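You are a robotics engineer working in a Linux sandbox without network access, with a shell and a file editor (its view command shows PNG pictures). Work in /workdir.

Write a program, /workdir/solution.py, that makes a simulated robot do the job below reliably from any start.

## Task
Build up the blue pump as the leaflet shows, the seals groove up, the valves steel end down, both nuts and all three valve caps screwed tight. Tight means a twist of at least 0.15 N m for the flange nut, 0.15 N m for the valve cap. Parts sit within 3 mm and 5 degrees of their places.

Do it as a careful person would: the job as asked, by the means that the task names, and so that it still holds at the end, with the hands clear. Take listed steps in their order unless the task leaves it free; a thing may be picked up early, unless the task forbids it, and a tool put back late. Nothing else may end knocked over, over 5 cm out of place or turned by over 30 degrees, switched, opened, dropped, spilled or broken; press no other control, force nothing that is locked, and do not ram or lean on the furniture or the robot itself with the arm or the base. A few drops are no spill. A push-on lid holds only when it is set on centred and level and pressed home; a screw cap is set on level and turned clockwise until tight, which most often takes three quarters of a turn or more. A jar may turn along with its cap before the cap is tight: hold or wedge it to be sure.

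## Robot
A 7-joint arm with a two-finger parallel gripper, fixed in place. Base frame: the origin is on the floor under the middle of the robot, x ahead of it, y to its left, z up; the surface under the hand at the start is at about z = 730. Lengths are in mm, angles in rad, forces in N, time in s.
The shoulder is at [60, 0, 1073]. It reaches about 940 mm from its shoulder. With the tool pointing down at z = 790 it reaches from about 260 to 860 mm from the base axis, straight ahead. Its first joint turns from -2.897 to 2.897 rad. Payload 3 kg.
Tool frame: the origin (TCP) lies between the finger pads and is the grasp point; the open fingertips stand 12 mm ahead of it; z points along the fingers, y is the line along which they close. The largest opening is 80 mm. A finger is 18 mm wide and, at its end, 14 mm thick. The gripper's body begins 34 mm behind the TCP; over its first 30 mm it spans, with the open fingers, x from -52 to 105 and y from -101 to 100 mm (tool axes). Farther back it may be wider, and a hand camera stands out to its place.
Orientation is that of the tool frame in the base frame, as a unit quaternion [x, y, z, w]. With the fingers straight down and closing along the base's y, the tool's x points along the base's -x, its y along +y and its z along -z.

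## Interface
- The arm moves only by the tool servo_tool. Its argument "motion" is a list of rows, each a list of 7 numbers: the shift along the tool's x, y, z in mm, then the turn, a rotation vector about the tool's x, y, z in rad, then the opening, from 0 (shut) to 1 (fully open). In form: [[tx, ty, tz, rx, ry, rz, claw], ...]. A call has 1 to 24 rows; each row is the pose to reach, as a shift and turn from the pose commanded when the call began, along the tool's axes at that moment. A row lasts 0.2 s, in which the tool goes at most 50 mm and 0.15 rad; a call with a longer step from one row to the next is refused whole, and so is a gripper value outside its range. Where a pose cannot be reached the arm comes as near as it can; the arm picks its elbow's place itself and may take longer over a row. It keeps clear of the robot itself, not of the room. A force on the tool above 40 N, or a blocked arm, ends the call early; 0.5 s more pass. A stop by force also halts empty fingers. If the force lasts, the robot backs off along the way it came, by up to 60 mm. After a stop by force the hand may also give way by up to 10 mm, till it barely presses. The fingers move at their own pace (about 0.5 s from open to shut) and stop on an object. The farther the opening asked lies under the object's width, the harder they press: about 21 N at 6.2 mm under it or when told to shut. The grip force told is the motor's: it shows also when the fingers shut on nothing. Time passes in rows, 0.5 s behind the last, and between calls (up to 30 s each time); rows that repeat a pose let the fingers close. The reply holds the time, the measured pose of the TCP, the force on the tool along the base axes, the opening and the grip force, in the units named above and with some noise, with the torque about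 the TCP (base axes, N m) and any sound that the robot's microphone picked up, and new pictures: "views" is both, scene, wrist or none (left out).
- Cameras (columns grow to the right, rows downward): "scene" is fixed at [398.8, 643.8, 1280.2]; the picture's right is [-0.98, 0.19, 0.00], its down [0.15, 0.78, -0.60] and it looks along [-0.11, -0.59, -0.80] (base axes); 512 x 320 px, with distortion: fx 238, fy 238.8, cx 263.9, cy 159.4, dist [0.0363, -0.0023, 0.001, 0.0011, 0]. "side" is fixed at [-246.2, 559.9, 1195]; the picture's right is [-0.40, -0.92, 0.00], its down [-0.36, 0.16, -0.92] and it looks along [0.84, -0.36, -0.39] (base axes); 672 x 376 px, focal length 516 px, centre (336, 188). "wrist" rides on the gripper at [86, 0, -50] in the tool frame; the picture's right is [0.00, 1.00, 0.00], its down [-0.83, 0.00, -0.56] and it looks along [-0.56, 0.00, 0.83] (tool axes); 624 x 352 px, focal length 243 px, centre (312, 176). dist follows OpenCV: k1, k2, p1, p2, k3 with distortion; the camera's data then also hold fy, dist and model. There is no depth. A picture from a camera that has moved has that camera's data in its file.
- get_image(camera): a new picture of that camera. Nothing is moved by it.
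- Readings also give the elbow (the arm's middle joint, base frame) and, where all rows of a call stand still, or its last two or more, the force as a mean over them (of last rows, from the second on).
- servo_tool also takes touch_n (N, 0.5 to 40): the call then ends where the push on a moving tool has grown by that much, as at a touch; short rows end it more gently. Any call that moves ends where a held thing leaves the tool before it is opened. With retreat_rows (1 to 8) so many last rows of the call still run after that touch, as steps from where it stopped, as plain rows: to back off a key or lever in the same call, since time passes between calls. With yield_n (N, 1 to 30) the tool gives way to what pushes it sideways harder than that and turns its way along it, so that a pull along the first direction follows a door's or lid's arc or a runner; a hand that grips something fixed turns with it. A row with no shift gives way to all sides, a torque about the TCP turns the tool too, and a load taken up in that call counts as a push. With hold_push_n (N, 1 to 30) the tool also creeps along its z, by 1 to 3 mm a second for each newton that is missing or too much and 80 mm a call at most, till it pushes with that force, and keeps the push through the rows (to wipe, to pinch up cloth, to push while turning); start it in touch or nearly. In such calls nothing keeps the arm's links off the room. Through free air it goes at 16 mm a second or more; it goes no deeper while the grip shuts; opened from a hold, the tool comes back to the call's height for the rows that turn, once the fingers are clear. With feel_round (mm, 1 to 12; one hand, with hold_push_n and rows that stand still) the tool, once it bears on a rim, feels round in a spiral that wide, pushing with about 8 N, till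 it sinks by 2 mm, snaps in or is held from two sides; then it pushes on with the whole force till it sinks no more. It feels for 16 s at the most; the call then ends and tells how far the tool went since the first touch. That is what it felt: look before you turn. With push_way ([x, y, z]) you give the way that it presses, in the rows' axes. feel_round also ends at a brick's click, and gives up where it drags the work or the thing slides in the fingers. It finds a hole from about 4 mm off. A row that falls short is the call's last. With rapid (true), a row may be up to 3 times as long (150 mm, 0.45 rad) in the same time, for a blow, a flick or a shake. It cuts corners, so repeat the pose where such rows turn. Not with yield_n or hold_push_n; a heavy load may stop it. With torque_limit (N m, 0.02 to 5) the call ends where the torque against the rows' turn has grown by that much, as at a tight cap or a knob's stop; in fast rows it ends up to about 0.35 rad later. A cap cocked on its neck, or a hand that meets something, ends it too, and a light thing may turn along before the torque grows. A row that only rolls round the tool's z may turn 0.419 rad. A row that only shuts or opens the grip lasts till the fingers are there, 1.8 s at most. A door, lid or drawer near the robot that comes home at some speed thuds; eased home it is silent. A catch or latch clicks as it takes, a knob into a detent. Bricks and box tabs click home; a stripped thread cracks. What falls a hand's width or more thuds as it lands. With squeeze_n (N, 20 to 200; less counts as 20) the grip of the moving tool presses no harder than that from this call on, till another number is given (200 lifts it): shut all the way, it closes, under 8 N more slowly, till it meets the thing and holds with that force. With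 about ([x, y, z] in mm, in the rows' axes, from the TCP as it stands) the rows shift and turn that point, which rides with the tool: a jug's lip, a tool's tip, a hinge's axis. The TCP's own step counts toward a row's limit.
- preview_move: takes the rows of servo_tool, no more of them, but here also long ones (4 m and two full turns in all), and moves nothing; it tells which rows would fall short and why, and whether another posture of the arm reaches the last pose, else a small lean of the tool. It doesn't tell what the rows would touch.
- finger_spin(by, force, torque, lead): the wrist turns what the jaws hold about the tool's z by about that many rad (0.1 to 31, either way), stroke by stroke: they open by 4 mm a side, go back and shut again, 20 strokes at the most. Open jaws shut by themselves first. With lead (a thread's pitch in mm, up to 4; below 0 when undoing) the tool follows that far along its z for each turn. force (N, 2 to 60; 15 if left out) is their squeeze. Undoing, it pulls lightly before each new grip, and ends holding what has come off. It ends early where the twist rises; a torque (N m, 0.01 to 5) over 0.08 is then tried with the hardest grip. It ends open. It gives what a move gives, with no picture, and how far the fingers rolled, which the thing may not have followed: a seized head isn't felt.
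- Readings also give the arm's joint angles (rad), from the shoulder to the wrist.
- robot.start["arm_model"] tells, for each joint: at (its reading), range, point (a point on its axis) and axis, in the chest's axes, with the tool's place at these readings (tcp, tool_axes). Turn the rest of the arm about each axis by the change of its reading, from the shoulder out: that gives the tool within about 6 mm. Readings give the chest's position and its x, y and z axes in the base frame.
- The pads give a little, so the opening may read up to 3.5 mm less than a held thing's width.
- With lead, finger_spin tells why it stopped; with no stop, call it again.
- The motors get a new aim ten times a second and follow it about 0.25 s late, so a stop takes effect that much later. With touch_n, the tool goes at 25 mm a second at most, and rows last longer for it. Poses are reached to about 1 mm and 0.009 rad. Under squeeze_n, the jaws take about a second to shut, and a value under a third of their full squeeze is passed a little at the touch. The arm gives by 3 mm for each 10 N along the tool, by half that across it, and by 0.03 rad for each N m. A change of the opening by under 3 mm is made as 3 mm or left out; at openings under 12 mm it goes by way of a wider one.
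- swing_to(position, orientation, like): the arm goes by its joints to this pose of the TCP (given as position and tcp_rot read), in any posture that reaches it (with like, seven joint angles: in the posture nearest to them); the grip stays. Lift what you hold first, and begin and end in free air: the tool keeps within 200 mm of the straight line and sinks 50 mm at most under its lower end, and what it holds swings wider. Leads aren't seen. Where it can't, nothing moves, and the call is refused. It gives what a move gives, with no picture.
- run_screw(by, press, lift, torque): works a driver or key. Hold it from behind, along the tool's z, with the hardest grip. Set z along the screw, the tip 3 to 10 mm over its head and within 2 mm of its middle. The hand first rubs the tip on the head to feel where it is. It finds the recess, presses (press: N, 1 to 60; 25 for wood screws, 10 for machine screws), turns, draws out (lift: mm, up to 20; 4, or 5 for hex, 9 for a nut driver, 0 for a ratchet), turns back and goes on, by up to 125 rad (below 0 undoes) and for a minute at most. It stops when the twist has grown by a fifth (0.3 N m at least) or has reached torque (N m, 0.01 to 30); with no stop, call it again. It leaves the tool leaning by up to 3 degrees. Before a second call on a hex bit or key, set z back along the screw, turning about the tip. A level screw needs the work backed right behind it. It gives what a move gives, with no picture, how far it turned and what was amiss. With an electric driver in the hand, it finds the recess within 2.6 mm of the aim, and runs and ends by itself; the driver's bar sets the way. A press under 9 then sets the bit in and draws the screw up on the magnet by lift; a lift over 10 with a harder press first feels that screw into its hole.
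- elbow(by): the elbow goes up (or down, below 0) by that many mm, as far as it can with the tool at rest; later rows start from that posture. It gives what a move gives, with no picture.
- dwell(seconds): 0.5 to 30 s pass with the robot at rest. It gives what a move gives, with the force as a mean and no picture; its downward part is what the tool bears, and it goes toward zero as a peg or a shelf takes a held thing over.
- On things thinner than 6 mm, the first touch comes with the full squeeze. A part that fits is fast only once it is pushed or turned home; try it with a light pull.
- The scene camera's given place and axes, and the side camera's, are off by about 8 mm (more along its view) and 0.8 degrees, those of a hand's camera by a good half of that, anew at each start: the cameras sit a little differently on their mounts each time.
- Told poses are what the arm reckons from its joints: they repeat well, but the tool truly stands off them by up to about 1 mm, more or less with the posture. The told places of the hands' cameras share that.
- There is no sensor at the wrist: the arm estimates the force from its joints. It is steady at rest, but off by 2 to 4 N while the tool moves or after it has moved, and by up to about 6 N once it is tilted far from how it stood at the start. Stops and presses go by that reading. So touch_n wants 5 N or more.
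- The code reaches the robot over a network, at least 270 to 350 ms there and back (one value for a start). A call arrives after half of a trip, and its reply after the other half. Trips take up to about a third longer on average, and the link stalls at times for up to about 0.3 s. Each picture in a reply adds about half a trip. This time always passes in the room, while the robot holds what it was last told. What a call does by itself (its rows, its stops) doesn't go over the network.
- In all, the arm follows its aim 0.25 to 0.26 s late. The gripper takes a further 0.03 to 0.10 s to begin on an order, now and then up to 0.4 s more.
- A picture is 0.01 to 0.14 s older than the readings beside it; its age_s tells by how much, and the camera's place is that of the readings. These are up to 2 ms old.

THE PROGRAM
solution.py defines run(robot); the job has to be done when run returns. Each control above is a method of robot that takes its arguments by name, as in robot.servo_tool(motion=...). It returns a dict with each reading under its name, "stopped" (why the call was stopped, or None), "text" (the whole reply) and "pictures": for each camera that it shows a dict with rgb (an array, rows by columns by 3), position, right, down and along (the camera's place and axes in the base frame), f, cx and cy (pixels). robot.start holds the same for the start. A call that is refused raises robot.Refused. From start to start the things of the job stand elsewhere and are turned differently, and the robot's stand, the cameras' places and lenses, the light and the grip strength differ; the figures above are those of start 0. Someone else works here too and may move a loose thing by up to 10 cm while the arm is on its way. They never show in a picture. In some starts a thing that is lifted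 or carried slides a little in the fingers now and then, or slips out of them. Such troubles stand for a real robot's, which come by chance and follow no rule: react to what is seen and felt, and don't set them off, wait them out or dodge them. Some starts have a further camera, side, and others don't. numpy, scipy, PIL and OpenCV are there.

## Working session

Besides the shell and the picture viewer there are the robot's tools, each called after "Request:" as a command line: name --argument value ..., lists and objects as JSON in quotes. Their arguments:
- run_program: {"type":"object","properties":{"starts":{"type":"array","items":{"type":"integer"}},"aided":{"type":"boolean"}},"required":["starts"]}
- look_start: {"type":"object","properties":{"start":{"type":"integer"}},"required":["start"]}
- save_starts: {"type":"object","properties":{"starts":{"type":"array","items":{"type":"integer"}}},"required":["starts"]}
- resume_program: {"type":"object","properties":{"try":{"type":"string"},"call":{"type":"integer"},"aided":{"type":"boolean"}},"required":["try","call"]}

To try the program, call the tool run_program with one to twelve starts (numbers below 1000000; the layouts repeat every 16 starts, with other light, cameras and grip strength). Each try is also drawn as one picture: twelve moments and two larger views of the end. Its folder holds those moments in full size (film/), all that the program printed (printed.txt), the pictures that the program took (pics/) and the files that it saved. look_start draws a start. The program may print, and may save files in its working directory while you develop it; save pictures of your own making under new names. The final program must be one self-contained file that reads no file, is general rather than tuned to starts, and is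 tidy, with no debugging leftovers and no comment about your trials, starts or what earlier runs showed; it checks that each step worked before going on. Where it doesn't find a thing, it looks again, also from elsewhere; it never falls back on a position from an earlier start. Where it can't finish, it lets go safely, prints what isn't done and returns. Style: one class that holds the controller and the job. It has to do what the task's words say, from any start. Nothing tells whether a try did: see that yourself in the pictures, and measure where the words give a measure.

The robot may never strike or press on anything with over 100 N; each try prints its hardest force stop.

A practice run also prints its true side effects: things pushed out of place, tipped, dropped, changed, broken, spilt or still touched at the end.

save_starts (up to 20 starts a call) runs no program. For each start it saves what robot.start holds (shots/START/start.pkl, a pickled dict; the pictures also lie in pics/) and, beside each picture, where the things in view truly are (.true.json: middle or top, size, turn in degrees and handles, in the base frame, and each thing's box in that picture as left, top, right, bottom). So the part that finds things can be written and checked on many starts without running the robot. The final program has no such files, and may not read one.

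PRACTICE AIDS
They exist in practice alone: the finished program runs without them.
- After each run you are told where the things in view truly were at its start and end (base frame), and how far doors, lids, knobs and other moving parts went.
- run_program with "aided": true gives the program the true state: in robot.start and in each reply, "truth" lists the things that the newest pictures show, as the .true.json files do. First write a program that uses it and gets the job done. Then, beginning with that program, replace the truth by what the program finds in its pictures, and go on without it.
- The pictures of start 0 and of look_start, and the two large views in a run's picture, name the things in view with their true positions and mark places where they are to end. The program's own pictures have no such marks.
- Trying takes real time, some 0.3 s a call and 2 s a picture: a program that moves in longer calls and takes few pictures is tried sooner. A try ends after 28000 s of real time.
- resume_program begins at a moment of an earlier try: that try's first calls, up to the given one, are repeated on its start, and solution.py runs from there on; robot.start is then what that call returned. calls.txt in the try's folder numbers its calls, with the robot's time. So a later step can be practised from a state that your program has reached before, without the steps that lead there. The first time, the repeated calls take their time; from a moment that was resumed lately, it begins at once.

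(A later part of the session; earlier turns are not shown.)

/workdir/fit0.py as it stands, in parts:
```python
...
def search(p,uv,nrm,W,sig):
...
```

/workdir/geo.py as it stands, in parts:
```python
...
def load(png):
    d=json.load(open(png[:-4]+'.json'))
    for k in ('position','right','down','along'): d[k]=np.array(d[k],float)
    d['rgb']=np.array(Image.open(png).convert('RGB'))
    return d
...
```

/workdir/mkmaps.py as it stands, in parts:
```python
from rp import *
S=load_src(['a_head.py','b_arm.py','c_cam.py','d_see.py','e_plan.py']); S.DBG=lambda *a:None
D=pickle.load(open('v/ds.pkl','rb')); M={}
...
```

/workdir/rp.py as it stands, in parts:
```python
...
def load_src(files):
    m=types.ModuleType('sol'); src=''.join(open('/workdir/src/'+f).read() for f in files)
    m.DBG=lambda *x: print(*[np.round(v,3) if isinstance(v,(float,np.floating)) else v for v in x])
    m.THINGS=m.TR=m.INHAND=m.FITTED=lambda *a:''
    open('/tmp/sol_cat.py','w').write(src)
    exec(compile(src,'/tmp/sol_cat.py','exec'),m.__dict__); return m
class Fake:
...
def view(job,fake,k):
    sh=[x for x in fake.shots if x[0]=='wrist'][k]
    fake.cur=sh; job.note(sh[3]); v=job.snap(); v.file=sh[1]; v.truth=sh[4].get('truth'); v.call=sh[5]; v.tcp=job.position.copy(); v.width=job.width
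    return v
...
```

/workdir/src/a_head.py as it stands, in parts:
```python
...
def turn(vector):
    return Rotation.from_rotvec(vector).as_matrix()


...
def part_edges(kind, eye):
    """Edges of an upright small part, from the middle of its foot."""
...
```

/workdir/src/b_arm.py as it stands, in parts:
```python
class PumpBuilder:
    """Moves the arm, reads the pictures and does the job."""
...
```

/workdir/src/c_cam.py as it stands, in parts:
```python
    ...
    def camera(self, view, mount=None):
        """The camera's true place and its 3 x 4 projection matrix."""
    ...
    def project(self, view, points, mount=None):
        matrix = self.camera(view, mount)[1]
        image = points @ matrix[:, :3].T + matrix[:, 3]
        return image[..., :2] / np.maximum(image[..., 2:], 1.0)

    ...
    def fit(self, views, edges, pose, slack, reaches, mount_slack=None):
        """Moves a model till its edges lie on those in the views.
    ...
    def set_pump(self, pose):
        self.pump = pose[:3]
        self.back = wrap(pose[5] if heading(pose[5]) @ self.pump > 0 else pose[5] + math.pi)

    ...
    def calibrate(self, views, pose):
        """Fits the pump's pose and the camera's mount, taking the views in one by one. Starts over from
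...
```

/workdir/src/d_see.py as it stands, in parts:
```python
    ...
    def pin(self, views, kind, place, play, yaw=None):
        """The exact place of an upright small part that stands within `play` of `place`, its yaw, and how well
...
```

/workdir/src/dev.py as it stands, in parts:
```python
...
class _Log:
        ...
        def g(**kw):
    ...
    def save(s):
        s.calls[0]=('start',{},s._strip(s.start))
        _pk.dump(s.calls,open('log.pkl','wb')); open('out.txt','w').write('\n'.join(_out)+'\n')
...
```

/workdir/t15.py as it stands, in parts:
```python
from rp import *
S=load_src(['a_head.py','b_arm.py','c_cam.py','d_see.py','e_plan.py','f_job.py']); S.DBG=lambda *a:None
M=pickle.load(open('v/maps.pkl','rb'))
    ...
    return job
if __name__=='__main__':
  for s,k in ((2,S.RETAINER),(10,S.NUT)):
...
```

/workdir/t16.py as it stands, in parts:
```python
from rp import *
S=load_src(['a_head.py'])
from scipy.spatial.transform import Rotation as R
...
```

Request:
run_program --starts '[2,4,9,10,13,14]' --aided true

```text
start 2: the program ran to its end; ended at 1852 s after 782 calls; force stops 0; side effects: none; picture: runs/025_start2/film.png
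truly, at the start (base frame, mm): alloy pump head middle [336.0, -422.0, 755.0], turned 62.0 degrees; hollow dowel middle [620.0, -505.0, 736.0], turned 34.0 degrees; hollow dowel middle [441.0, -273.0, 736.0], turned -43.0 degrees; seal retainer middle [444.0, -600.0, 735.0], turned -122.0 degrees; cup seal middle [475.0, -147.0, 734.0], turned 62.0 degrees; cage valve middle [239.0, -390.0, 742.0], turned -163.0 degrees; seal retainer middle [723.0, -527.0, 735.0], turned -122.0 degrees; cup seal middle [559.0, -478.0, 734.0], turned 42.0 degrees; cage valve middle [233.0, -631.0, 742.0], turned -140.0 degrees; seal retainer middle [496.0, -523.0, 735.0], turned 70.0 degrees; cup seal middle [582.0, -412.0, 734.0], turned -46.0 degrees; cage valve middle [326.0, -689.0, 742.0], turned -80.0 degrees; flange nut middle [517.0, -592.0, 737.0], turned -62.0 degrees; flange nut middle [142.0, -692.0, 737.0], turned 78.0 degrees; valve cap middle [305.0, -328.0, 739.0], turned 5.0 degrees; valve cap middle [235.0, -717.0, 739.0], turned 170.0 degrees
truly, at the end (base frame, mm): alloy pump head middle [407.0, -506.0, 818.0], turned 45.0 degrees; hollow dowel middle [472.0, -441.0, 800.0], turned 125.0 degrees; hollow dowel middle [342.0, -571.0, 800.0], turned -8.0 degrees; seal retainer middle [371.0, -541.0, 799.0], turned 167.0 degrees; cup seal middle [371.0, -541.0, 808.0], turned 82.0 degrees; cage valve middle [371.0, -541.0, 839.0], turned -99.0 degrees; seal retainer middle [407.0, -506.0, 799.0], turned 63.0 degrees; cup seal middle [442.0, -470.0, 808.0], turned 135.0 degrees; cage valve middle [407.0, -506.0, 839.0], turned -56.0 degrees; seal retainer middle [442.0, -470.0, 799.0], turned 35.0 degrees; cup seal middle [407.0, -506.0, 808.0], turned -52.0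 degrees; flange nut middle [341.0, -571.0, 850.0], turned -12.0 degrees; flange nut middle [472.0, -441.0, 850.0], turned -151.0 degrees; valve cap middle [372.0, -541.0, 848.0], turned 46.0 degrees; valve cap middle [407.0, -506.0, 848.0], turned -14.0 degrees; valve cap middle [442.0, -471.0, 848.0], turned -76.0 degrees

start 4: the program ran to its end; ended at 1396 s after 551 calls; force stops 1, the hardest at 40 N; side effects: none; picture: runs/025_start4/film.png
truly, at the start (base frame, mm): alloy pump head middle [396.0, 318.0, 755.0], turned 122.0 degrees; hollow dowel middle [252.0, 416.0, 736.0], turned 127.0 degrees; hollow dowel middle [330.0, 658.0, 736.0], turned 168.0 degrees; seal retainer middle [179.0, 390.0, 735.0], turned -42.0 degrees; cup seal middle [326.0, 243.0, 734.0], turned 125.0 degrees; cage valve middle [487.0, 69.0, 742.0], turned -158.0 degrees; seal retainer middle [480.0, 544.0, 735.0], turned 160.0 degrees; cup seal middle [512.0, 480.0, 734.0], turned -98.0 degrees; cage valve middle [442.0, 143.0, 742.0], turned -130.0 degrees; seal retainer middle [333.0, 521.0, 735.0], turned 14.0 degrees; cup seal middle [388.0, 601.0, 734.0], turned -88.0 degrees; cage valve middle [633.0, 290.0, 742.0], turned -38.0 degrees; flange nut middle [769.0, 303.0, 737.0], turned -59.0 degrees; flange nut middle [705.0, 285.0, 737.0], turned 131.0 degrees; valve cap middle [386.0, 194.0, 739.0], turned -123.0 degrees; valve cap middle [558.0, 53.0, 739.0], turned 10.0 degrees
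truly, at the end (base frame, mm): alloy pump head middle [470.0, 372.0, 818.0], turned 135.0 degrees; hollow dowel middle [536.0, 306.0, 800.0], turned 147.0 degrees; hollow dowel middle [405.0, 436.0, 800.0], turned 174.0 degrees; seal retainer middle [506.0, 336.0, 799.0], turned -28.0 degrees; cup seal middle [470.0, 371.0, 808.0], turned -164.0 degrees; cage valve middle [506.0, 336.0, 839.0], turned -78.0 degrees; seal retainer middle [435.0, 406.0, 799.0], turned -95.0 degrees; cup seal middle [435.0, 406.0, 808.0], turned 162.0 degrees; cage valve middle [471.0, 372.0, 839.0], turned -59.0 degrees; seal retainer middle [470.0, 371.0, 799.0], turned 53.0 degrees; cup seal middle [506.0, 336.0, 808.0], turned -58.0 degrees; flange nut middle [405.0, 436.0, 850.0], turned 62.0 degrees; flange nut middle [535.0, 306.0, 850.0], turned -179.0 degrees; valve cap middle [506.0, 336.0, 848.0], turned -46.0 degrees; valve cap middle [470.0, 372.0, 848.0], turned 3.0 degrees; valve cap middle [435.0, 407.0, 848.0], turned 16.0 degrees

start 9: the program ran to its end; ended at 741 s after 517 calls; force stops 0; side effects: none; picture: runs/025_start9/film.png
truly, at the start (base frame, mm): alloy pump head middle [304.0, 409.0, 755.0], turned -175.0 degrees; hollow dowel middle [84.0, 612.0, 736.0], turned -134.0 degrees; hollow dowel middle [80.0, 512.0, 736.0], turned -94.0 degrees; seal retainer middle [161.0, 442.0, 735.0], turned 177.0 degrees; cup seal middle [128.0, 366.0, 734.0], turned 111.0 degrees; cage valve middle [521.0, 496.0, 742.0], turned 13.0 degrees; seal retainer middle [282.0, 477.0, 735.0], turned -177.0 degrees; cup seal middle [120.0, 543.0, 734.0], turned -1.0 degrees; cage valve middle [507.0, 441.0, 742.0], turned 64.0 degrees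; seal retainer middle [358.0, 655.0, 735.0], turned -93.0 degrees; cup seal middle [224.0, 685.0, 734.0], turned -109.0 degrees; cage valve middle [415.0, 643.0, 742.0], turned -107.0 degrees; flange nut middle [464.0, 629.0, 737.0], turned 132.0 degrees; flange nut middle [304.0, 657.0, 737.0], turned 124.0 degrees; valve cap middle [582.0, 451.0, 739.0], turned -62.0 degrees; valve cap middle [426.0, 472.0, 739.0], turned 18.0 degrees
truly, at the end (base frame, mm): alloy pump head middle [313.0, 443.0, 753.0], turned -161.0 degrees; hollow dowel middle [412.0, 545.0, 800.0], turned -85.0 degrees; hollow dowel middle [228.0, 545.0, 800.0], turned -99.0 degrees; seal retainer middle [370.0, 545.0, 799.0], turned 176.0 degrees; cup seal middle [128.0, 366.0, 734.0], turned 111.0 degrees; cage valve middle [521.0, 496.0, 742.0], turned 13.0 degrees; seal retainer middle [276.0, 477.0, 735.0], turned 173.0 degrees; cup seal middle [120.0, 543.0, 734.0], turned -1.0 degrees; cage valve middle [507.0, 441.0, 742.0], turned 64.0 degrees; seal retainer middle [320.0, 545.0, 799.0], turned -149.0 degrees; cup seal middle [224.0, 685.0, 734.0], turned -109.0 degrees; cage valve middle [415.0, 643.0, 742.0], turned -107.0 degrees; flange nut middle [464.0, 629.0, 737.0], turned 132.0 degrees; flange nut middle [304.0, 657.0, 737.0], turned 124.0 degrees; valve cap middle [582.0, 451.0, 739.0], turned -62.0 degrees; valve cap middle [431.0, 478.0, 739.0], turned 15.0 degrees
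Not done: no retainer could be picked up.

start 10: the program ran to its end; ended at 1444 s after 576 calls; force stops 0; side effects: none; picture: runs/025_start10/film.png
truly, at the start (base frame, mm): alloy pump head middle [446.0, -134.0, 755.0], turned -95.0 degrees; hollow dowel middle [455.0, 92.0, 736.0], turned 12.0 degrees; hollow dowel middle [373.0, -117.0, 736.0], turned -102.0 degrees; seal retainer middle [374.0, -203.0, 735.0], turned -5.0 degrees; cup seal middle [376.0, -9.0, 734.0], turned 70.0 degrees; cage valve middle [434.0, -311.0, 742.0], turned -93.0 degrees; seal retainer middle [627.0, -257.0, 735.0], turned 148.0 degrees; cup seal middle [665.0, -75.0, 734.0], turned 161.0 degrees; cage valve middle [508.0, -319.0, 742.0], turned -30.0 degrees; seal retainer middle [661.0, -135.0, 735.0], turned -41.0 degrees; cup seal middle [654.0, -19.0, 734.0], turned -177.0 degrees; cage valve middle [650.0, -309.0, 742.0], turned -75.0 degrees; flange nut middle [654.0, -197.0, 737.0], turned -175.0 degrees; flange nut middle [744.0, -459.0, 737.0], turned -17.0 degrees; valve cap middle [354.0, -398.0, 739.0], turned -8.0 degrees; valve cap middle [415.0, -425.0, 739.0], turned -95.0 degrees
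truly, at the end (base frame, mm): alloy pump head middle [545.0, -169.0, 818.0], turned -90.0 degrees; hollow dowel middle [545.0, -262.0, 800.0], turned 42.0 degrees; hollow dowel middle [545.0, -78.0, 800.0], turned -12.0 degrees; seal retainer middle [545.0, -220.0, 799.0], turned 81.0 degrees; cup seal middle [545.0, -170.0, 808.0], turned 158.0 degrees; cage valve middle [545.0, -219.0, 839.0], turned -9.0 degrees; seal retainer middle [545.0, -120.0, 799.0], turned 88.0 degrees; cup seal middle [545.0, -120.0, 808.0], turned -152.0 degrees; cage valve middle [545.0, -120.0, 839.0], turned 37.0 degrees; seal retainer middle [545.0, -170.0, 799.0], turned -91.0 degrees; cup seal middle [545.0, -220.0, 808.0], turned -149.0 degrees; cage valve middle [545.0, -169.0, 839.0], turned -5.0 degrees; flange nut middle [545.0, -262.0, 850.0], turned 76.0 degrees; flange nut middle [545.0, -78.0, 850.0], turned -166.0 degrees; valve cap middle [545.0, -219.0, 848.0], turned 90.0 degrees; valve cap middle [545.0, -119.0, 848.0], turned 3.0 degrees

start 13: the program ran to its end; ended at 624 s after 407 calls; force stops 0; side effects: none; picture: runs/025_start13/film.png
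truly, at the start (base frame, mm): alloy pump head middle [326.0, 271.0, 755.0], turned -42.0 degrees; hollow dowel middle [544.0, 312.0, 736.0], turned 15.0 degrees; hollow dowel middle [318.0, 363.0, 736.0], turned -180.0 degrees; seal retainer middle [157.0, 407.0, 735.0], turned -63.0 degrees; cup seal middle [54.0, 439.0, 734.0], turned -47.0 degrees; cage valve middle [502.0, 150.0, 742.0], turned -15.0 degrees; seal retainer middle [319.0, 675.0, 735.0], turned 178.0 degrees; cup seal middle [288.0, 623.0, 734.0], turned 138.0 degrees; cage valve middle [490.0, 223.0, 742.0], turned -20.0 degrees; seal retainer middle [258.0, 471.0, 735.0], turned 151.0 degrees; cup seal middle [412.0, 578.0, 734.0], turned 106.0 degrees; cage valve middle [551.0, 233.0, 742.0], turned -4.0 degrees; flange nut middle [538.0, 99.0, 737.0], turned 40.0 degrees; flange nut middle [598.0, 369.0, 737.0], turned -28.0 degrees; valve cap middle [347.0, 149.0, 739.0], turned -122.0 degrees; valve cap middle [587.0, 199.0, 739.0], turned 43.0 degrees
truly, at the end (base frame, mm): alloy pump head middle [281.0, 292.0, 755.0], turned -45.0 degrees; hollow dowel middle [318.0, 363.0, 736.0], turned -180.0 degrees; seal retainer middle [157.0, 407.0, 735.0], turned -63.0 degrees; cup seal middle [54.0, 439.0, 734.0], turned -47.0 degrees; cage valve middle [502.0, 150.0, 742.0], turned -15.0 degrees; seal retainer middle [319.0, 675.0, 735.0], turned 178.0 degrees; cup seal middle [288.0, 623.0, 734.0], turned 138.0 degrees; cage valve middle [490.0, 223.0, 742.0], turned -20.0 degrees; seal retainer middle [258.0, 471.0, 735.0], turned 151.0 degrees; cup seal middle [412.0, 578.0, 734.0], turned 106.0 degrees; cage valve middle [551.0, 233.0, 742.0], turned -4.0 degrees; flange nut middle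 [538.0, 99.0, 737.0], turned 40.0 degrees; flange nut middle [598.0, 369.0, 737.0], turned -28.0 degrees; valve cap middle [347.0, 149.0, 739.0], turned -122.0 degrees; valve cap middle [587.0, 199.0, 739.0], turned 43.0 degrees; valve cap middle [416.0, 477.0, 739.0], turned -91.0 degrees
Not done: no dowel could be picked up.

start 14: the program ran to its end; ended at 1491 s after 621 calls; force stops 0; side effects: none; picture: runs/025_start14/film.png
truly, at the start (base frame, mm): alloy pump head middle [445.0, 205.0, 755.0], turned -45.0 degrees; hollow dowel middle [603.0, 374.0, 736.0], turned 62.0 degrees; hollow dowel middle [334.0, 477.0, 736.0], turned -135.0 degrees; seal retainer middle [361.0, 381.0, 735.0], turned -48.0 degrees; cup seal middle [248.0, 301.0, 734.0], turned 125.0 degrees; cage valve middle [638.0, 18.0, 742.0], turned -45.0 degrees; seal retainer middle [348.0, 216.0, 735.0], turned -31.0 degrees; cup seal middle [476.0, 459.0, 734.0], turned 159.0 degrees; cage valve middle [702.0, 145.0, 742.0], turned 29.0 degrees; seal retainer middle [224.0, 388.0, 735.0], turned -3.0 degrees; cup seal middle [651.0, 345.0, 734.0], turned -39.0 degrees; cage valve middle [677.0, 217.0, 742.0], turned -44.0 degrees; flange nut middle [776.0, 186.0, 737.0], turned -93.0 degrees; flange nut middle [869.0, 238.0, 737.0], turned 32.0 degrees; valve cap middle [425.0, 118.0, 739.0], turned 58.0 degrees; valve cap middle [643.0, 189.0, 739.0], turned 108.0 degrees
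truly, at the end (base frame, mm): alloy pump head middle [541.0, 301.0, 818.0], turned -45.0 degrees; hollow dowel middle [476.0, 365.0, 800.0], turned -13.0 degrees; hollow dowel middle [606.0, 235.0, 800.0], turned -110.0 degrees; seal retainer middle [541.0, 301.0, 799.0], turned -38.0 degrees; cup seal middle [576.0, 265.0, 808.0], turned 158.0 degrees; cage valve middle [541.0, 301.0, 839.0], turned 100.0 degrees; seal retainer middle [506.0, 336.0, 799.0], turned 59.0 degrees; cup seal middle [541.0, 300.0, 808.0], turned 166.0 degrees; cage valve middle [576.0, 266.0, 839.0], turned 84.0 degrees; seal retainer middle [576.0, 265.0, 799.0], turned 22.0 degrees; cup seal middle [506.0, 336.0, 808.0], turned -110.0 degrees; flange nut middle [606.0, 235.0, 850.0], turned 53.0 degrees; flange nut middle [476.0, 366.0, 850.0], turned 123.0 degrees; valve cap middle [576.0, 265.0, 848.0], turned 134.0 degrees; valve cap middle [506.0, 336.0, 848.0], turned -164.0 degrees; valve cap middle [541.0, 301.0, 848.0], turned -45.0 degrees
```

```bash
cd /workdir; for r in runs/025*; do echo "== $r"; grep -e '!!' -e FAILED -e wall -e REFUSED -e '^things' $r/out.txt | grep -v 'left the tool' | cut -c1-170 | sed 's/stopped in row/r/' | head -24; done
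```

```text
== runs/025_start10
things cap(354,-398) ret(373,-204) dow(373,-117) sea(376,-10) cap(415,-425) val(434,-311) dow(455,92) str(485,150)1.5 val(507,-319) cap(550,-381) str(560,150)1.5 ret(626,
wall 1950.85 cpu 9.1
== runs/025_start13
things sea(54,439) cap(347,150) ret(158,408) nut(538,99) val(502,151) dow(318,363) str(132,556)1.5 val(490,223) ret(258,472) val(551,233) cap(587,199) str(184,609)1.5 dow
wall 739.13 cpu 25.55
== runs/025_start14
things cap(426,117)1.6 sea(249,300) ret(349,215) ret(226,387) unk(181,471)1.4 val(639,17) ret(362,381) str(273,484)1.5 dow(335,475) cap(644,189)1.6 val(703,144) str(326,5
things cap(426,119) val(639,17) nut(401,284) str(273,485)1.5 cap(644,189) val(703,144) str(326,537)1.5 unk(637,236)1.4 val(677,216) cap(668,393) unk(881,351)1.4 unk(542,6
wall 2063.48 cpu 10.73
== runs/025_start2
things sea(476,-148) val(239,-389) cap(305,-326)1.5 dow(441,-272) str(591,-237)1.5 nut(141,-690) val(232,-629) str(644,-291)1.5 cap(234,-716) sea(581,-411) val(325,-688) 
  !! 370 [516.8, -591.3, 758.5] 32.2 r 5: the arm was blocked (forearm on something outside); 
things val(238,-389) cap(305,-327) str(592,-237)1.5 nut(141,-690) val(233,-629) str(644,-291)1.5 cap(234,-716) val(326,-688) cap(402,-648) nut(517,-591)
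  !! 408 [509.3, -588.9, 767.4] 31.8 r 6: the arm was blocked (hand on something outside); the
things val(239,-388) cap(306,-327) str(591,-237)1.5 nut(141,-690) val(233,-629) str(644,-291)1.5 cap(235,-716) val(326,-688) cap(402,-650) nut(517,-591)
  !! 441 [519.2, -591.8, 759.9] 31.8 r 7: the arm was blocked (forearm on something outside); 
things val(238,-389) cap(305,-327) str(591,-237)1.5 nut(141,-690) val(233,-629) str(644,-291)1.5 cap(235,-716) val(326,-688) cap(402,-648) nut(517,-590)
  !! 475 [517.5, -590.4, 758.4] 31.8 r 5: the arm was blocked; the commanded pose is now the m
things val(239,-388) cap(305,-326) str(591,-237)1.5 nut(141,-690) val(233,-629) str(644,-291)1.5 cap(235,-715) val(326,-688) cap(402,-648) nut(517,-591)
  !! 513 [510.2, -588.8, 766.1] 31.8 r 7: the arm was blocked (hand on something outside); the
things val(239,-389) cap(306,-327) str(591,-237)1.5 nut(141,-690) val(233,-629) str(644,-291)1.5 cap(235,-715) val(326,-688) cap(401,-650) nut(517,-591)
  !! 551 [516.1, -590.9, 757.5] 31.8 r 5: the arm was blocked (forearm on something outside); 
wall 2454.39 cpu 18.39
== runs/025_start4
things val(488,69) sea(327,243) ret(180,390) cap(386,193) val(443,142) cap(559,53) dow(253,416) unk(413,344)1.4 str(203,555)1.5 ret(333,521) str(256,608)1.5 val(633,290) 
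  !! 79 [536.1, 305.8, 823.2] 14.1 r 6: the force on the tool passed its limit at 40 N (the 
wall 1957.13 cpu 8.62
== runs/025_start9
things sea(127,367) val(506,439) ret(161,442) cap(582,450) cap(426,471) ret(282,476) str(-1,486)1.5 val(521,494) dow(80,512) sea(121,543) cap(530,553) str(-0,561)1.5 dow(
things sea(127,366) unk(-58,410)1.4 val(507,439) cap(582,450) cap(426,471) ret(282,476) str(-1,486)1.5 val(521,495) sea(121,542) cap(530,552) str(-0,561)1.5 unk(435,566)1
  !! tilted 483 ('alloy pump head', 316.0, 431.0, 753.0, 85)
  !! tilted 490 ('alloy pump head', 313.0, 443.0, 753.0, 85)
things sea(128,367) val(506,439) cap(582,450) cap(431,477)1.6 str(-1,486)1.5 val(521,494) sea(121,542) cap(530,552) str(-0,561)1.5 nut(464,627) val(415,642) nut(304,656) 
wall 870.15 cpu 18.27
```

```bash
cd /workdir && cat > o.sh <<'EOF'
# o.sh run [from [to]] : compact log
grep -v -e '^   travel' -e '^head' -e '^guess' -e '^calib' -e 'left the tool' runs/$1/out.txt | sed 's/stopped in row/r/; s/the force on the tool[a-z ]*/F /; s/ yaw 0.0 est.*//; s/\.0\([],]\)/\1/g; s/  */ /g' | cut -c1-150 | sed -n "${2:-1},${3:-\$}p"
EOF
sh o.sh 025_start9 | grep -v -e sink -e FITTED -e 'inhand shut' -e press | tail -n +14 | head -60; echo; sh o.sh 025_start13 | head -36
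```

```text
 down [0.12 0.54 0. ] 
 shut [ 0.12 -0.36 -0.3 ] 31.1 43.8 
 inhand hover #129 w 31.1 f 44.1 tool [-1.05 -0.32 8.79] tilt 0 yaw 177.0 refit [ 0.01 -0.02] -0.13 0.55
pick 142 retainer [359.41 654.1 ] yaw 4.1 [0. 0. 0.] 6
 refind retainer [-0.5 -0. ] str 0.83 share 0.37 true [358, 655, 735] yaw -93.0 tilt 0 z [730, 740]
things sea(127,366) unk(-58,410)1.4 val(507,439) cap(582,450) cap(426,471) ret(282,476) str(-1,486)1.5 val(521,495) sea(121,542) cap(530,552) str(-0,5
pick 173 retainer [358.96 654.5 ] yaw 4.1 [0. 0. 0.] 6
 refind retainer [-0.68 -0.24] str 0.82 share 0.57 true [358, 655, 735] yaw -93.0 tilt 0 z [730, 740]
 down [0.02 0.13 1. ] 
 shut [-0.08 -0.17 0.1 ] 30.8 44.0 
 inhand hover #188 w 30.8 f 43.9 tool [ 0.49 -0.82 9.3 ] tilt 0 yaw -149.0 refit [0.14 0.12] -0.00 0.49
 feel -10.0 : [-0.5, -0.6, 0.1]
chest posi r 6: it sank and bears agai
pick 199 head [303.82 408.54] yaw 3.22 [0 0 0] 12
 refind head [ 0.68 -0.27] str 1.0 share 0.65 true [304, 409, 755] yaw -175.0 tilt 0 z [730, 779] yaw 94.4 est [304.5 408.27]
 down [ 0. -0.27 -0.2 ] 
 shut [-0.2 -0.07 -0.1 ] 47.3 44.3 
aside 210 [319.81 388.39 730. ] 70.0 3.14 12
 inhand aside #215 w 47.3 f 43.9 tool [ 0.19 -1.23 16.8 ] tilt 0 yaw -180.0
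pick 219 head [319.2 388.6] yaw 3.14 [0 0 0] 12
 refind head [0.27 0.28] str 1.0 share 0.69 true [319, 389, 755] yaw -180.0 tilt 0 z [730, 779] yaw 89.87 est [319.47 388.88]
 down [ 0.03 0.32 -0.4 ] 
 shut [ 0.03 0.12 -0.2 ] 47.3 44.2 
aside 231 [319.81 388.39 730. ] 70.0 3.14 12
 inhand aside #235 w 47.3 f 44.2 tool [-1.13 -0.43 16.9 ] tilt 0 yaw -180.0
pick 239 head [319.5 389.3] yaw 3.14 [0 0 0] 12
 refind head [-0.19 -0.41] str 1.0 share 0.65 true [319, 389, 755] yaw -180.0 tilt 0 z [730, 779] yaw 90.09 est [319.31 388.89]
 down [0.29 0.01 0.6 ] 
 shut [ 0.19 -0.09 0.6 ] 47.3 44.3 
aside 249 [319.81 388.39 730. ] 70.0 3.14 12
 inhand aside #252 w 47.3 f 43.7 tool [-3.1 -0.18 17.08] tilt 0 yaw -180.0
pick 256 head [319.8 388.2] yaw 3.14 [0 0 0] 12
 refind head [-2.09 -0.11] str 1.0 share 0.7 true [317, 389, 755] yaw -180.0 tilt 0 z [730, 779] yaw 89.98 est [317.71 388.09]
 down [0.09 0.01 0. ] 
 shut [-0.11 -0.39 0.1 ] 47.3 44.3 
aside 271 [319.81 388.39 730. ] 70.0 3.14 12
 inhand aside #274 w 47.3 f 43.6 tool [-0.8 -0.76 16.9 ] tilt 1 yaw -180.0
pick 278 head [320.3 388.5] yaw 3.14 [0 0 0] 12
 refind head [-0.07 -0.09] str 1.0 share 0.7 true [320, 389, 755] yaw -180.0 tilt 0 z [730, 779] yaw 89.99 est [320.23 388.41]
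 down [ 0.37 -0.11 0.4 ] 
 shut [-0.03 0.09 0.4 ] 47.3 43.9 
aside 290 [319.81 388.39 730. ] 70.0 3.14 12
 inhand aside #294 w 47.3 f 44.1 tool [-1.04 -0.76 16.8 ] tilt 1 yaw 180.0
pick 298 head [319.6 388.4] yaw 3.14 [0 0 0] 12
 refind head [-0.07 -0.45] str 1.0 share 0.69 true [319, 389, 755] yaw 180.0 tilt 0 z [730, 779] yaw 89.59 est [319.53 387.95]
 down [-0.33 0.75 0.6 ] 
 shut [ 0.17 -0.25 0.1 ] 47.3 44.3 
aside 315 [319.81 388.39 730. ] 70.0 3.14 12
 inhand aside #319 w 47.3 f 43.9 tool [-0.58 -0.79 16.2 ] tilt 0 yaw 180.0
pick 323 head [320. 388.] yaw 3.14 [0 0 0] 12
 refind head [-0.52 -0.03] str 1.0 share 0.69 true [319, 389, 755] yaw 180.0 tilt 0 z [730, 779] yaw 89.65 est [319.48 387.97]
 down [0.12 0.43 0.8 ] 
 shut [0.02 0.13 0.8 ] 47.3 43.8 
aside 335 [319.81 388.39 730. ] 70.0 3.14 12
 inhand aside #339 w 47.3 f 43.7 tool [-0.6 -0.54 17.2 ] tilt 1 yaw 180.0
pick 343 head [320.2 388.8] yaw 3.13 [0 0 0] 12
 refind head [-0.39 -0.59] str 1.0 share 0.69 true [319, 389, 755] yaw 180.0 tilt 0 z [730, 779] yaw 89.63 est [319.81 388.21]
 down [0.39 0.89 0.8 ] 
 shut [-0.11 -0.11 0.5 ] 47.3 43.7 
aside 359 [319.81 388.39 730. ] 70.0 3.14 12

things sea(54,439) cap(347,150) ret(158,408) nut(538,99) val(502,151) dow(318,363) str(132,556)1.5 val(490,223) ret(258,472) val(551,233) cap(587,199)
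pick 59 dowel [544.37 312.06] yaw 2.53 [0. 0. 0.] 8.5
 refind dowel [-0.17 -0.11] str 0.83 share 0.81 true [544, 312, 736] yaw 15.0 tilt 0 z [730, 742]
 down [ 0.7 -0.26 0.5 ] 
 shut [-0.3 -0.36 -0.4 ] 14.0 37.4 
 inhand shut #71 w 14.0 f 37.4 tool [-0.12 -0.36 7.6 ] tilt 0 yaw 15.0
 inhand hover #76 w 14.0 f 37.0 tool [ 1.05 -0.49 8.2 ] tilt 0 yaw 6.0 refit [-0.05 -0.53] -0.02 0.85
 sink 0.0 [-0.3 0.1 1.2] 14.0
FITTED dowel -92.0 site [464.87 306.56] true [465, 306, 800] yaw 6.0 tilt 0 z [794, 806] t 127.7
pick 88 head [326.48 271.79] yaw 2.42 [0 0 0] 10
 refind head [-0.64 0.28] str 1.0 share 0.77 true [326, 271, 755] yaw -42.0 tilt 0 z [730, 779] yaw 48.46 est [325.84 272.06]
 down [-1.04 0.24 -0.6 ] 
 shut [-0.34 -0.16 0. ] 47.3 36.5 
 inhand shut #99 w 47.3 f 36.5 tool [ 0.96 0.31 16. ] tilt 0 yaw -42.0
aside 101 [281.02 292.42 730. ] 68.0 2.36 12
 inhand aside #109 w 47.3 f 37.1 tool [ 0.44 0.52 16.7 ] tilt 0 yaw -45.0
pick 113 head [280.8 292.5] yaw 2.36 [0 0 0] 12
 refind head [ 0.3 -0.27] str 1.0 share 0.8 true [281, 292, 755] yaw -45.0 tilt 0 z [730, 779] yaw 45.29 est [281.1 292.23]
 down [-0.3 -0.03 -0.5 ] 
 shut [-0.7 -0.43 -0.4 ] 47.3 37.0 
 inhand shut #121 w 47.3 f 37.0 tool [ 0.9 0.09 15.61] tilt 0 yaw -45.0
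aside 123 [281.02 292.42 730. ] 68.0 2.36 12
 inhand aside #129 w 47.3 f 36.3 tool [ 0.96 0.08 15.6 ] tilt 1 yaw -45.0
pick 133 head [281. 292.7] yaw 2.35 [0 0 0] 12
 refind head [0.12 0.92] str 1.0 share 0.76 true [281, 293, 755] yaw -45.0 tilt 0 z [730, 779] yaw 44.62 est [281.12 293.62]
 down [-0.42 -0.62 -0.2 ] 
 shut [ 0.08 -0.02 -0.3 ] 47.3 37.1 
 inhand shut #147 w 47.3 f 37.1 tool [ 0.92 -0.15 15.7 ] tilt 0 yaw -45.0
aside 149 [281.02 292.42 730. ] 68.0 2.36 12
 inhand aside #155 w 47.3 f 36.8 tool [ 0. -0.07 15.6 ] tilt 0 yaw -45.0
pick 159 head [280.6 293.2] yaw 2.35 [0 0 0] 12
 refind head [0.29 0.06] str 1.0 share 0.79 true [281, 293, 755] yaw -45.0 tilt 0 z [730, 779] yaw 44.65 est [280.89 293.26]
 down [ 0.31 -0.16 0.1 ] 
 shut [ 0.01 -0.16 0.2 ] 47.3 36.8 
 inhand shut #171 w 47.3 f 36.8 tool [ 0.12 0.04 16.2 ] tilt 0 yaw -45.0
aside 173 [281.02 292.42 730. ] 68.0 2.36 12
```

```bash
cd /workdir && sh o.sh 025_start4 2 12; sh o.sh 025_start14 | grep -B12 -A8 'nut(401' | cut -c1-150; python3 - <<'EOF'
import pickle
c=pickle.load(open('/workdir/runs/025_start4/log.pkl','rb'))
for i in range(72,82):
    n,kw,r=c[i]; print(i,n,{k:(len(v) if k=='motion' else v) for k,v in kw.items()},r.get('position'),r.get('wrist_force'),(r.get('stopped')or'')[:60])
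EOF
```

```text
pick 59 dowel [252.74 415.85] yaw 2.01 [0. 0. 0.] 12
 refind dowel [-0.36 0.21] str 0.73 share 0.88 true [252, 416, 736] yaw 127.0 tilt 0 z [730, 742]
 down [-0.67 0.54 -0.1 ] 
 shut [0.23 0.24 0.2 ] 14.1 40.2 
 inhand shut #69 w 14.1 f 40.2 tool [0.07 0.66 8.2 ] tilt 0 yaw 127.0
 inhand hover #74 w 14.1 f 40.6 tool [-0.7 0.05 7.9 ] tilt 0 yaw 147.0 refit [ 0.06 -0.26] -0.10 0.75
 sink 38.9 r 5: F [ 1.5 -0.4 0.7] 14.1
 !! 79 [536.1, 305.8, 823.2] 14.1 r 6: F 40 N (the 
 feel -7.0 : [-0.1, -0.2, -45.8]
chest po r 6: F 
FITTED dowel -92.0 site [536.15 305.9 ] true [535, 306, 800] yaw 147.0 tilt 0 z [794, 806] t 121.3
 spin [606.3 234.8 867.1] 12.01 26.2
 spin [606.2 235.3 865.9] 6.42 the twist at the wrist rose to the torque asked for 26.4
FITTED nut -92.0 site [607.03 234.85] true [606, 235, 850] yaw 53.0 tilt 0 z [843, 857] t 684.7
pick 354 nut [869.88 237.5 ] yaw 2.71 [-0.08 0.5 0. ] 8.5
 refind nut [-1.13 0.32] str 0.76 share 0.91 true [869, 238, 737] yaw 32.0 tilt 0 z [730, 744] yaw 38.38 est [868.75 237.82]
 down [ 0.45 -0.02 -0.51] 
 shut [0.25 0.58 0.39] 16.5 22.7 
 inhand shut #370 w 16.5 f 22.7 tool [-5.51 0.3 9.53] tilt 3 yaw 35.0
aside 372 [455.7 213.67 730. ] 70.0 3.05 12
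 inhand aside #377 w 16.5 f 23.2 tool [-5.39 0.25 10.06] tilt 3 yaw 55.0
pick 381 nut [456.6 213.3] yaw 1.01 [0. 0. 0.] 12
 refind nut [2.94 4.59] str 0.16 share 0.19 true [418, 262, 737] yaw 55.0 tilt 0 z [730, 744] yaw -0.43 est [459.54 217.89]
things cap(426,119) val(639,17) nut(401,284) str(273,485)1.5 cap(644,189) val(703,144) str(326,537)1.5 unk(637,236)1.4 val(677,216) cap(668,393) unk(8
pick 412 nut [401.31 283.52] yaw 1.05 [0. 0. 0.] 12
 refind nut [-0.76 0.08] str 0.79 share 0.86 true [400, 284, 737] yaw 55.0 tilt 0 z [730, 744] yaw -0.2 est [400.55 283.59]
 down [-0.05 -0.29 0.7 ] 
 shut [-0.05 -0.19 -0.3 ] 16.6 23.0 
 inhand shut #422 w 16.6 f 23.0 tool [0.54 0.24 9.7 ] tilt 0 yaw 58.0
 inhand hover #427 w 16.6 f 23.1 tool [-0.11 0.49 9.2 ] tilt 0 yaw 133.0 refit [-0.58 0.3 ] -0.17 0.63
 set 852.0
 spin [476.6 365.7 866.4] 12.01 26.6
72 servo_tool {'motion': 7, 'views': 'none'} [536.9, 305.8, 904.8] [1.2, -0.5, -0.7] 
73 servo_tool {'motion': 1, 'views': 'none'} [535.5, 306.5, 896.9] [0.6, -0.2, 0.1] 
74 get_image {'camera': 'wrist'} None None 
75 servo_tool {'motion': 6, 'views': 'none', 'touch_n': 8} [535.5, 306.1, 875.9] [0.9, 1.3, -0.3] 
76 servo_tool {'motion': 1, 'views': 'none'} [535.5, 306.0, 876.0] [0.8, 1.0, -1.0] 
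77 servo_tool {'motion': 1, 'views': 'none'} [536.4, 305.8, 875.7] [1.1, 0.6, -1.1] 
78 servo_tool {'motion': 20, 'views': 'none', 'touch_n': 7} [536.2, 306.1, 869.1] [1.5, -0.4, 0.7] stopped in row 5: the force on the tool changed by as much a
79 servo_tool {'motion': 6, 'views': 'none', 'hold_push_n': 8, 'feel_round': 4} [536.1, 305.8, 823.2] [0.4, -0.1, 0.6] stopped in row 6: the force on the tool passed its limit at 
80 servo_tool {'motion': 3, 'views': 'none'} [536.1, 305.8, 823.2] [0.7, -0.2, 0.6] 
81 servo_tool {'motion': 8, 'views': 'none'} [535.9, 306.4, 868.7] [1.0, 0.5, -1.1] 
```

```bash
cd /workdir && cat > st.py <<'EOF'
import re,sys,glob,numpy as np,collections
np.set_printoptions(precision=2,suppress=True,linewidth=200)
H=collections.defaultdict(list); E=collections.defaultdict(list)
for f in sorted(sum([glob.glob(f'runs/{p}*/out.txt') for p in sys.argv[1:]],[])):
    kind=None; shut=None
    for l in open(f):
        if l.startswith('pick'): kind=l.split()[2]; shut=None; lean='[0. 0. 0.]' not in l and '[0 0 0]' not in l
        m=re.match(r'\s+inhand (\w+) #(\d+) w (\S+) f (\S+) tool \[(.*?)\] tilt (\d+)',l)
        if m:
            v=np.array(m[5].split(),float)
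            if m[1]=='shut': shut=v; t0=int(m[6])
            else:
                if m[1]=='hover': H[kind].append(v)
                if shut is not None and (np.linalg.norm(v-shut)>2.2 or int(m[6])>4): print(f.split('/')[1],kind,m[1],m[2],'w',m[3],'slide',v-shut,'tilt',t0,m[6])
        if 'left the tool' in l and kind!='seal': print(f.split('/')[1],kind,l.strip()[:80])
        if 'sound' in l: print(f.split('/')[1],kind,l.strip()[:80])
        if l.startswith('  refind'):
            m=re.search(r'str (\S+) share (\S+) true \[(.*?)\].*est \[(.*?)\]',l)
            if m:
                e=np.array(m[4].split(),float)-np.array(m[3].split(','),float)[:2]
                if np.linalg.norm(e)<5: E[kind].append((float(m[1]),float(m[2]),np.linalg.norm(e)))
                else: print(f.split('/')[1],kind,'moved',e,m[1],m[2])
for k,v in H.items():
    v=np.array(v); e=np.array(E[k]); print(k,len(v),'mean',v.mean(0),'sd',v.std(0),'max|x|',abs(v[:,0]).max(),' refind min str/share',e.min(0)[:2],'err mean/max',e[:,2].mean().round(2),e[:,2].max().round(2))
EOF
python3 st.py 025; grep -h -e ' sink' -e ' feel' -e ' press' -e ' set' -e '  push' runs/025*/out.txt | awk '{print $1, int($2+($2>0?0.5:-0.5))}' | sort | uniq -c | sort -k2,2 -k3n | awk '{printf "%s %s:%s  ",$2,$3,$1}'; echo; sh o.sh 025_start9 | tail -16
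```

```text
025_start10 nut aside 392 w 16.2 slide [-0.49 -0.4   0.07] tilt 6 7
025_start10 cap moved [134.58  43.92] 0.74 0.87
025_start10 cap hover 544 w 23.5 slide [-56.61 -93.34  33.82] tilt 0 0
025_start13 head aside 338 w 47.3 slide [2.3  0.23 1.89] tilt 0 1
025_start14 nut moved [ 41.54 -44.11] 0.16 0.19
025_start14 cap moved [ 93.38 127.63] 0.84 0.97
025_start14 cap hover 569 w 23.6 slide [-105.43   35.78  141.82] tilt 0 0
025_start2 cap moved [  30.01 -108.84] 0.8 0.93
025_start2 cap hover 776 w 23.7 slide [155.43 -39.64 141.86] tilt 0 0
025_start4 cap moved [63.43 74.26] 0.74 0.8
025_start4 cap hover 545 w 23.5 slide [145.8  -12.65 142.57] tilt 0 0
025_start9 head aside 252 w 47.3 slide [-2.63  0.02  0.48] tilt 0 0
025_start9 head !! 477 [319.9, 388.1, 882.1] 0.0 stopped in row 4: the held thing left the tool;
025_start9 head aside 483 w 0.0 slide [ -3.99 -41.66  36.9 ] tilt 0 85
025_start9 head moved [  6.74 -54.57] 1.0 0.14
dowel 11 mean [-0.45 -0.11  8.14] sd [0.74 0.54 0.41] max|x| 1.63  refind min str/share [0.66 0.76] err mean/max 0.67 1.45
retainer 14 mean [-0.63 -0.04  8.92] sd [0.71 0.31 0.42] max|x| 2.02  refind min str/share [0.76 0.37] err mean/max 0.8 1.72
seal 12 mean [-0.83  0.31  9.34] sd [0.5  0.29 0.99] max|x| 1.94  refind min str/share [0.73 0.79] err mean/max 0.68 1.31
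head 4 mean [-0.82 -0.09 16.33] sd [0.44 0.45 0.56] max|x| 1.51  refind min str/share [1.   0.64] err mean/max 0.78 1.62
nut 8 mean [-0.41  0.08  9.69] sd [0.46 0.4  0.33] max|x| 1.19  refind min str/share [0.74 0.81] err mean/max 0.9 1.6
valve 12 mean [-0.69  0.17 15.01] sd [0.41 0.34 0.54] max|x| 1.64  refind min str/share [0.55 0.62] err mean/max 0.94 1.75
cap 12 mean [15.94  0.03 21.73] sd [23.45  0.49 15.89] max|x| 49.91  refind min str/share [0.75 0.7 ] err mean/max 1.0 3.04
feel -10:1  feel -7:1  press -1:9  press 0:19  press 1:10  push 794:4  set 842:1  set 843:10  set 844:1  set 851:1  set 852:6  set 855:1  sink -1:7  sink 0:32  sink 1:9  sink 2:3  sink 3:4  sink 4:1  sink 6:2  sink 7:3  sink 9:2  sink 15:1  sink 39:1  
 inhand shut #452 w 47.3 f 43.8 tool [-1.11 -0.48 16.6 ] tilt 0 yaw -180.0
aside 454 [319.81 388.39 730. ] 70.0 3.14 12
 inhand aside #459 w 47.3 f 43.4 tool [-1.04 -0.96 16.6 ] tilt 0 yaw -179.0
pick 463 head [319.2 388. ] yaw 3.15 [0 0 0] 12
 refind head [0.01 0.05] str 1.0 share 0.7 true [319, 389, 755] yaw -179.0 tilt 0 z [730, 779] yaw 90.48 est [319.21 388.05]
 down [ 0.69 -0.05 0.3 ] 
 shut [-0.11 -0.05 -0.5 ] 47.3 43.7 
 inhand shut #475 w 47.3 f 43.7 tool [-0.11 -0.94 15.5 ] tilt 0 yaw -179.0
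aside 477 [319.81 388.39 730. ] 70.0 3.14 12
 !! tilted 483 ('alloy pump head', 316, 431, 753, 85)
 inhand aside #483 w 0.0 f 31.2 tool [ -4.1 -42.6 52.4] tilt 85 yaw -178.0
pick 487 head [319.9 388.2] yaw 3.13 [0 0 0] 12
 !! tilted 490 ('alloy pump head', 313, 443, 753, 85)
 refind head [-0.16 0.23] str 1.0 share 0.14 true [313, 443, 753] yaw -161.0 tilt 85 z [727, 779] yaw 88.54 est [319.74 388.43]
things sea(128,367) val(506,439) cap(582,450) cap(431,477)1.6 str(-1,486)1.5 val(521,494) sea(121,542) cap(530,552) str(-0,561)1.5 nut(464,627) val(41
wall 870.15 cpu 18.27
```

```bash
cd /workdir && cat > mkih.py <<'EOF'
"""collect in-hand and look pictures with truth -> v/ih.pkl"""
from rp import *
import re
S=load_src(['a_head.py','b_arm.py','c_cam.py','d_see.py','e_plan.py','f_job.py']); S.DBG=lambda *a:None
NM={'dowel':'hollow dowel','retainer':'seal retainer','seal':'cup seal','nut':'flange nut','valve':'cage valve','cap':'valve cap','head':'alloy pump head'}
out=[]
for run in sorted(sum([glob.glob(f'runs/{p}*') for p in sys.argv[1:]],[])):
    f=Fake(run); job=S.PumpBuilder(f); W=[x for x in f.shots if x[0]=='wrist']
    # recalibrate
    job.mount=np.zeros(7); V=[view(job,f,k) for k in range(1)]
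    txt=open(run+'/out.txt').read(); g=[l for l in txt.split('\n') if l.startswith('calib')]
    n0=txt.count('guess ')-1
    pose=np.array(re.findall(r'\[(.*?)\]',g[-1])[0].split(),float)
    V=[view(job,f,k) for k in range(n0,n0+7)]; pose=job.calibrate(V,pose); job.set_pump(pose)
    V+=[view(job,f,k) for k in range(n0+7,n0+15)]
    pose,share=job.fit(V[1:],S.pump_edges,pose,[5,5,0,0,0,.02],(4,3,2,2,2),S.MOUNT_SLACK)
    kind=None; nh=0
    for l in txt.split('\n'):
        if l.startswith('pick'):
            kind=l.split()[2]; c=int(l.split()[1]); k=min(i for i,x in enumerate(W) if x[5]>=c); tag='look'
            nh+=kind=='head'
        elif re.match(r'\s+inhand \w+ #',l):
            tag=l.split()[1]; c=int(l.split()[2][1:]); k=[i for i,x in enumerate(W) if x[5]==c][0]
        else: continue
        v=view(job,f,k); T=[t for t in (v.truth or []) if t['name']==NM[kind]]
        if not T: continue
        t=min(T,key=lambda t:np.linalg.norm(np.array(t['centre'])-job.position+(50*S.UP if tag=='look' else 0)))
        if np.hypot(*(np.array(t['centre'])-job.position)[:2])>10: continue
        v.truth=None; v.rgb=None
        out.append(dict(run=run,kind=kind,tag=tag,view=v,t=t,tcp=job.position,axes=job.axes,yaw=job.yaw,lean=job.lean,mount=job.mount.copy(),width=job.width,pose=pose))
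pickle.dump(out,open('v/ih.pkl','wb')); print(len(out))
EOF
python3 mkih.py 024 025
cat > t18.py <<'EOF'
from rp import *
import collections
S=load_src(['a_head.py','b_arm.py','c_cam.py','d_see.py','e_plan.py','f_job.py']); S.DBG=lambda *a:None
K={k.name:k for k in (S.DOWEL,S.RETAINER,S.SEAL,S.HEAD,S.NUT,S.VALVE,S.CAP)}
D=pickle.load(open('v/ih.pkl','rb'))
job=S.PumpBuilder(Fake('runs/024_start1'))
def ld(d):
    v=types.SimpleNamespace(**vars(d['view'])); v.rgb=np.array(Image.open(v.file).convert('RGB')); job.mount=d['mount']; return v
def draw(v,edges,pose,z=4,half=50,at=None):
    ax=S.turn([pose[3],pose[4],0])@S.turn(pose[5]*S.UP); e=edges((job.camera(v)[0]-pose[:3])@ax)
    px=job.project(v,pose[:3]+e[:,:3]@ax.T); c=np.round(px.mean(0) if at is None else at).astype(int)
    im=np.array(Image.fromarray(v.rgb).crop((c[0]-half,c[1]-half,c[0]+half,c[1]+half)).resize((2*half*z,)*2,Image.BICUBIC))
    im=(255*np.clip(im/max(np.percentile(im,99),60),0,1)**.7).astype(np.uint8)
    for p in (px-(c-half)+.5)*z: cv2.circle(im,(int(p[0]),int(p[1])),1,(255,0,0),-1)
    return im
def sheet(ims,n=6,f='v/a.png'):
    while len(ims)%n: ims.append(0*ims[0])
    Image.fromarray(np.vstack([np.hstack(ims[i:i+n]) for i in range(0,len(ims),n)])).save(f)
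if __name__=='__main__':
  R=collections.defaultdict(list); ims=[]
  for d in D:
    if d['tag']!='hover' or d['kind']=='head': continue
    k=K[d['kind']]; v=ld(d); foot=np.array(d['t']['centre'],float)-k.height/2*S.UP
    ed=lambda eye:S.part_edges(k,eye)
    place,yaw,st,sh=job.pin([v],k,d['tcp']-k.grip_height*S.UP,4)
    pose,share=job.fit([v],ed,[*place,0,0,yaw],[3,3,3,0,0,.1*bool(k.flats)],(2,2,1.5,1.5))
    R[k.name].append([*((place-foot)@d['axes'])[[0,1]],st,sh,*((pose[:3]-foot)@d['axes']),share])
    if len(R[k.name]) in (1,5,8): ims.append(draw(v,ed,np.array([*place,0,0,yaw]),3))
  for k,r in R.items(): r=np.array(r); print(k,len(r),'\n mean',r.mean(0).round(2),'\n sd  ',r.std(0).round(2),'\n min ',r.min(0).round(2))
  sheet(ims)
EOF
python3 t18.py
```

```text
368
dowel 13 
 mean [-0.1   0.06  0.71  0.71  0.21 -0.03 -0.17  0.75] 
 sd   [0.89 0.51 0.03 0.11 1.03 0.43 0.56 0.06] 
 min  [-1.91 -0.99  0.66  0.44 -1.64 -0.96 -0.95  0.65]
retainer 17 
 mean [ 0.21  0.28  0.66  0.72 -0.23  0.25  0.44  0.74] 
 sd   [0.78 0.29 0.03 0.09 1.03 0.3  0.6  0.07] 
 min  [-1.26 -0.3   0.6   0.54 -1.89 -0.23 -0.66  0.59]
seal 15 
 mean [-0.36  0.22  0.7   0.6  -0.25  0.29  0.    0.65] 
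 sd   [1.39 0.35 0.02 0.09 1.38 0.43 0.85 0.08] 
 min  [-2.97 -0.46  0.66  0.43 -3.3  -0.48 -1.28  0.53]
nut 10 
 mean [-0.27  0.09  0.73  0.66  0.27  0.08 -0.01  0.74] 
 sd   [1.19 0.34 0.04 0.14 1.23 0.33 0.38 0.12] 
 min  [-1.9  -0.4   0.65  0.4  -1.88 -0.55 -0.61  0.52]
valve 14 
 mean [-0.27 -0.04  0.52  0.58  0.05 -0.05 -0.25  0.69] 
 sd   [0.52 0.41 0.04 0.13 0.58 0.45 0.65 0.1 ] 
 min  [-0.84 -0.94  0.44  0.32 -1.27 -0.89 -0.95  0.48]
cap 8 
 mean [-0.01 -0.02  0.6   0.76  0.25  0.2  -0.2   0.8 ] 
 sd   [1.28 1.03 0.03 0.13 1.2  1.06 0.45 0.11] 
 min  [-3.02 -1.    0.54  0.59 -2.77 -0.81 -1.12  0.67]
```

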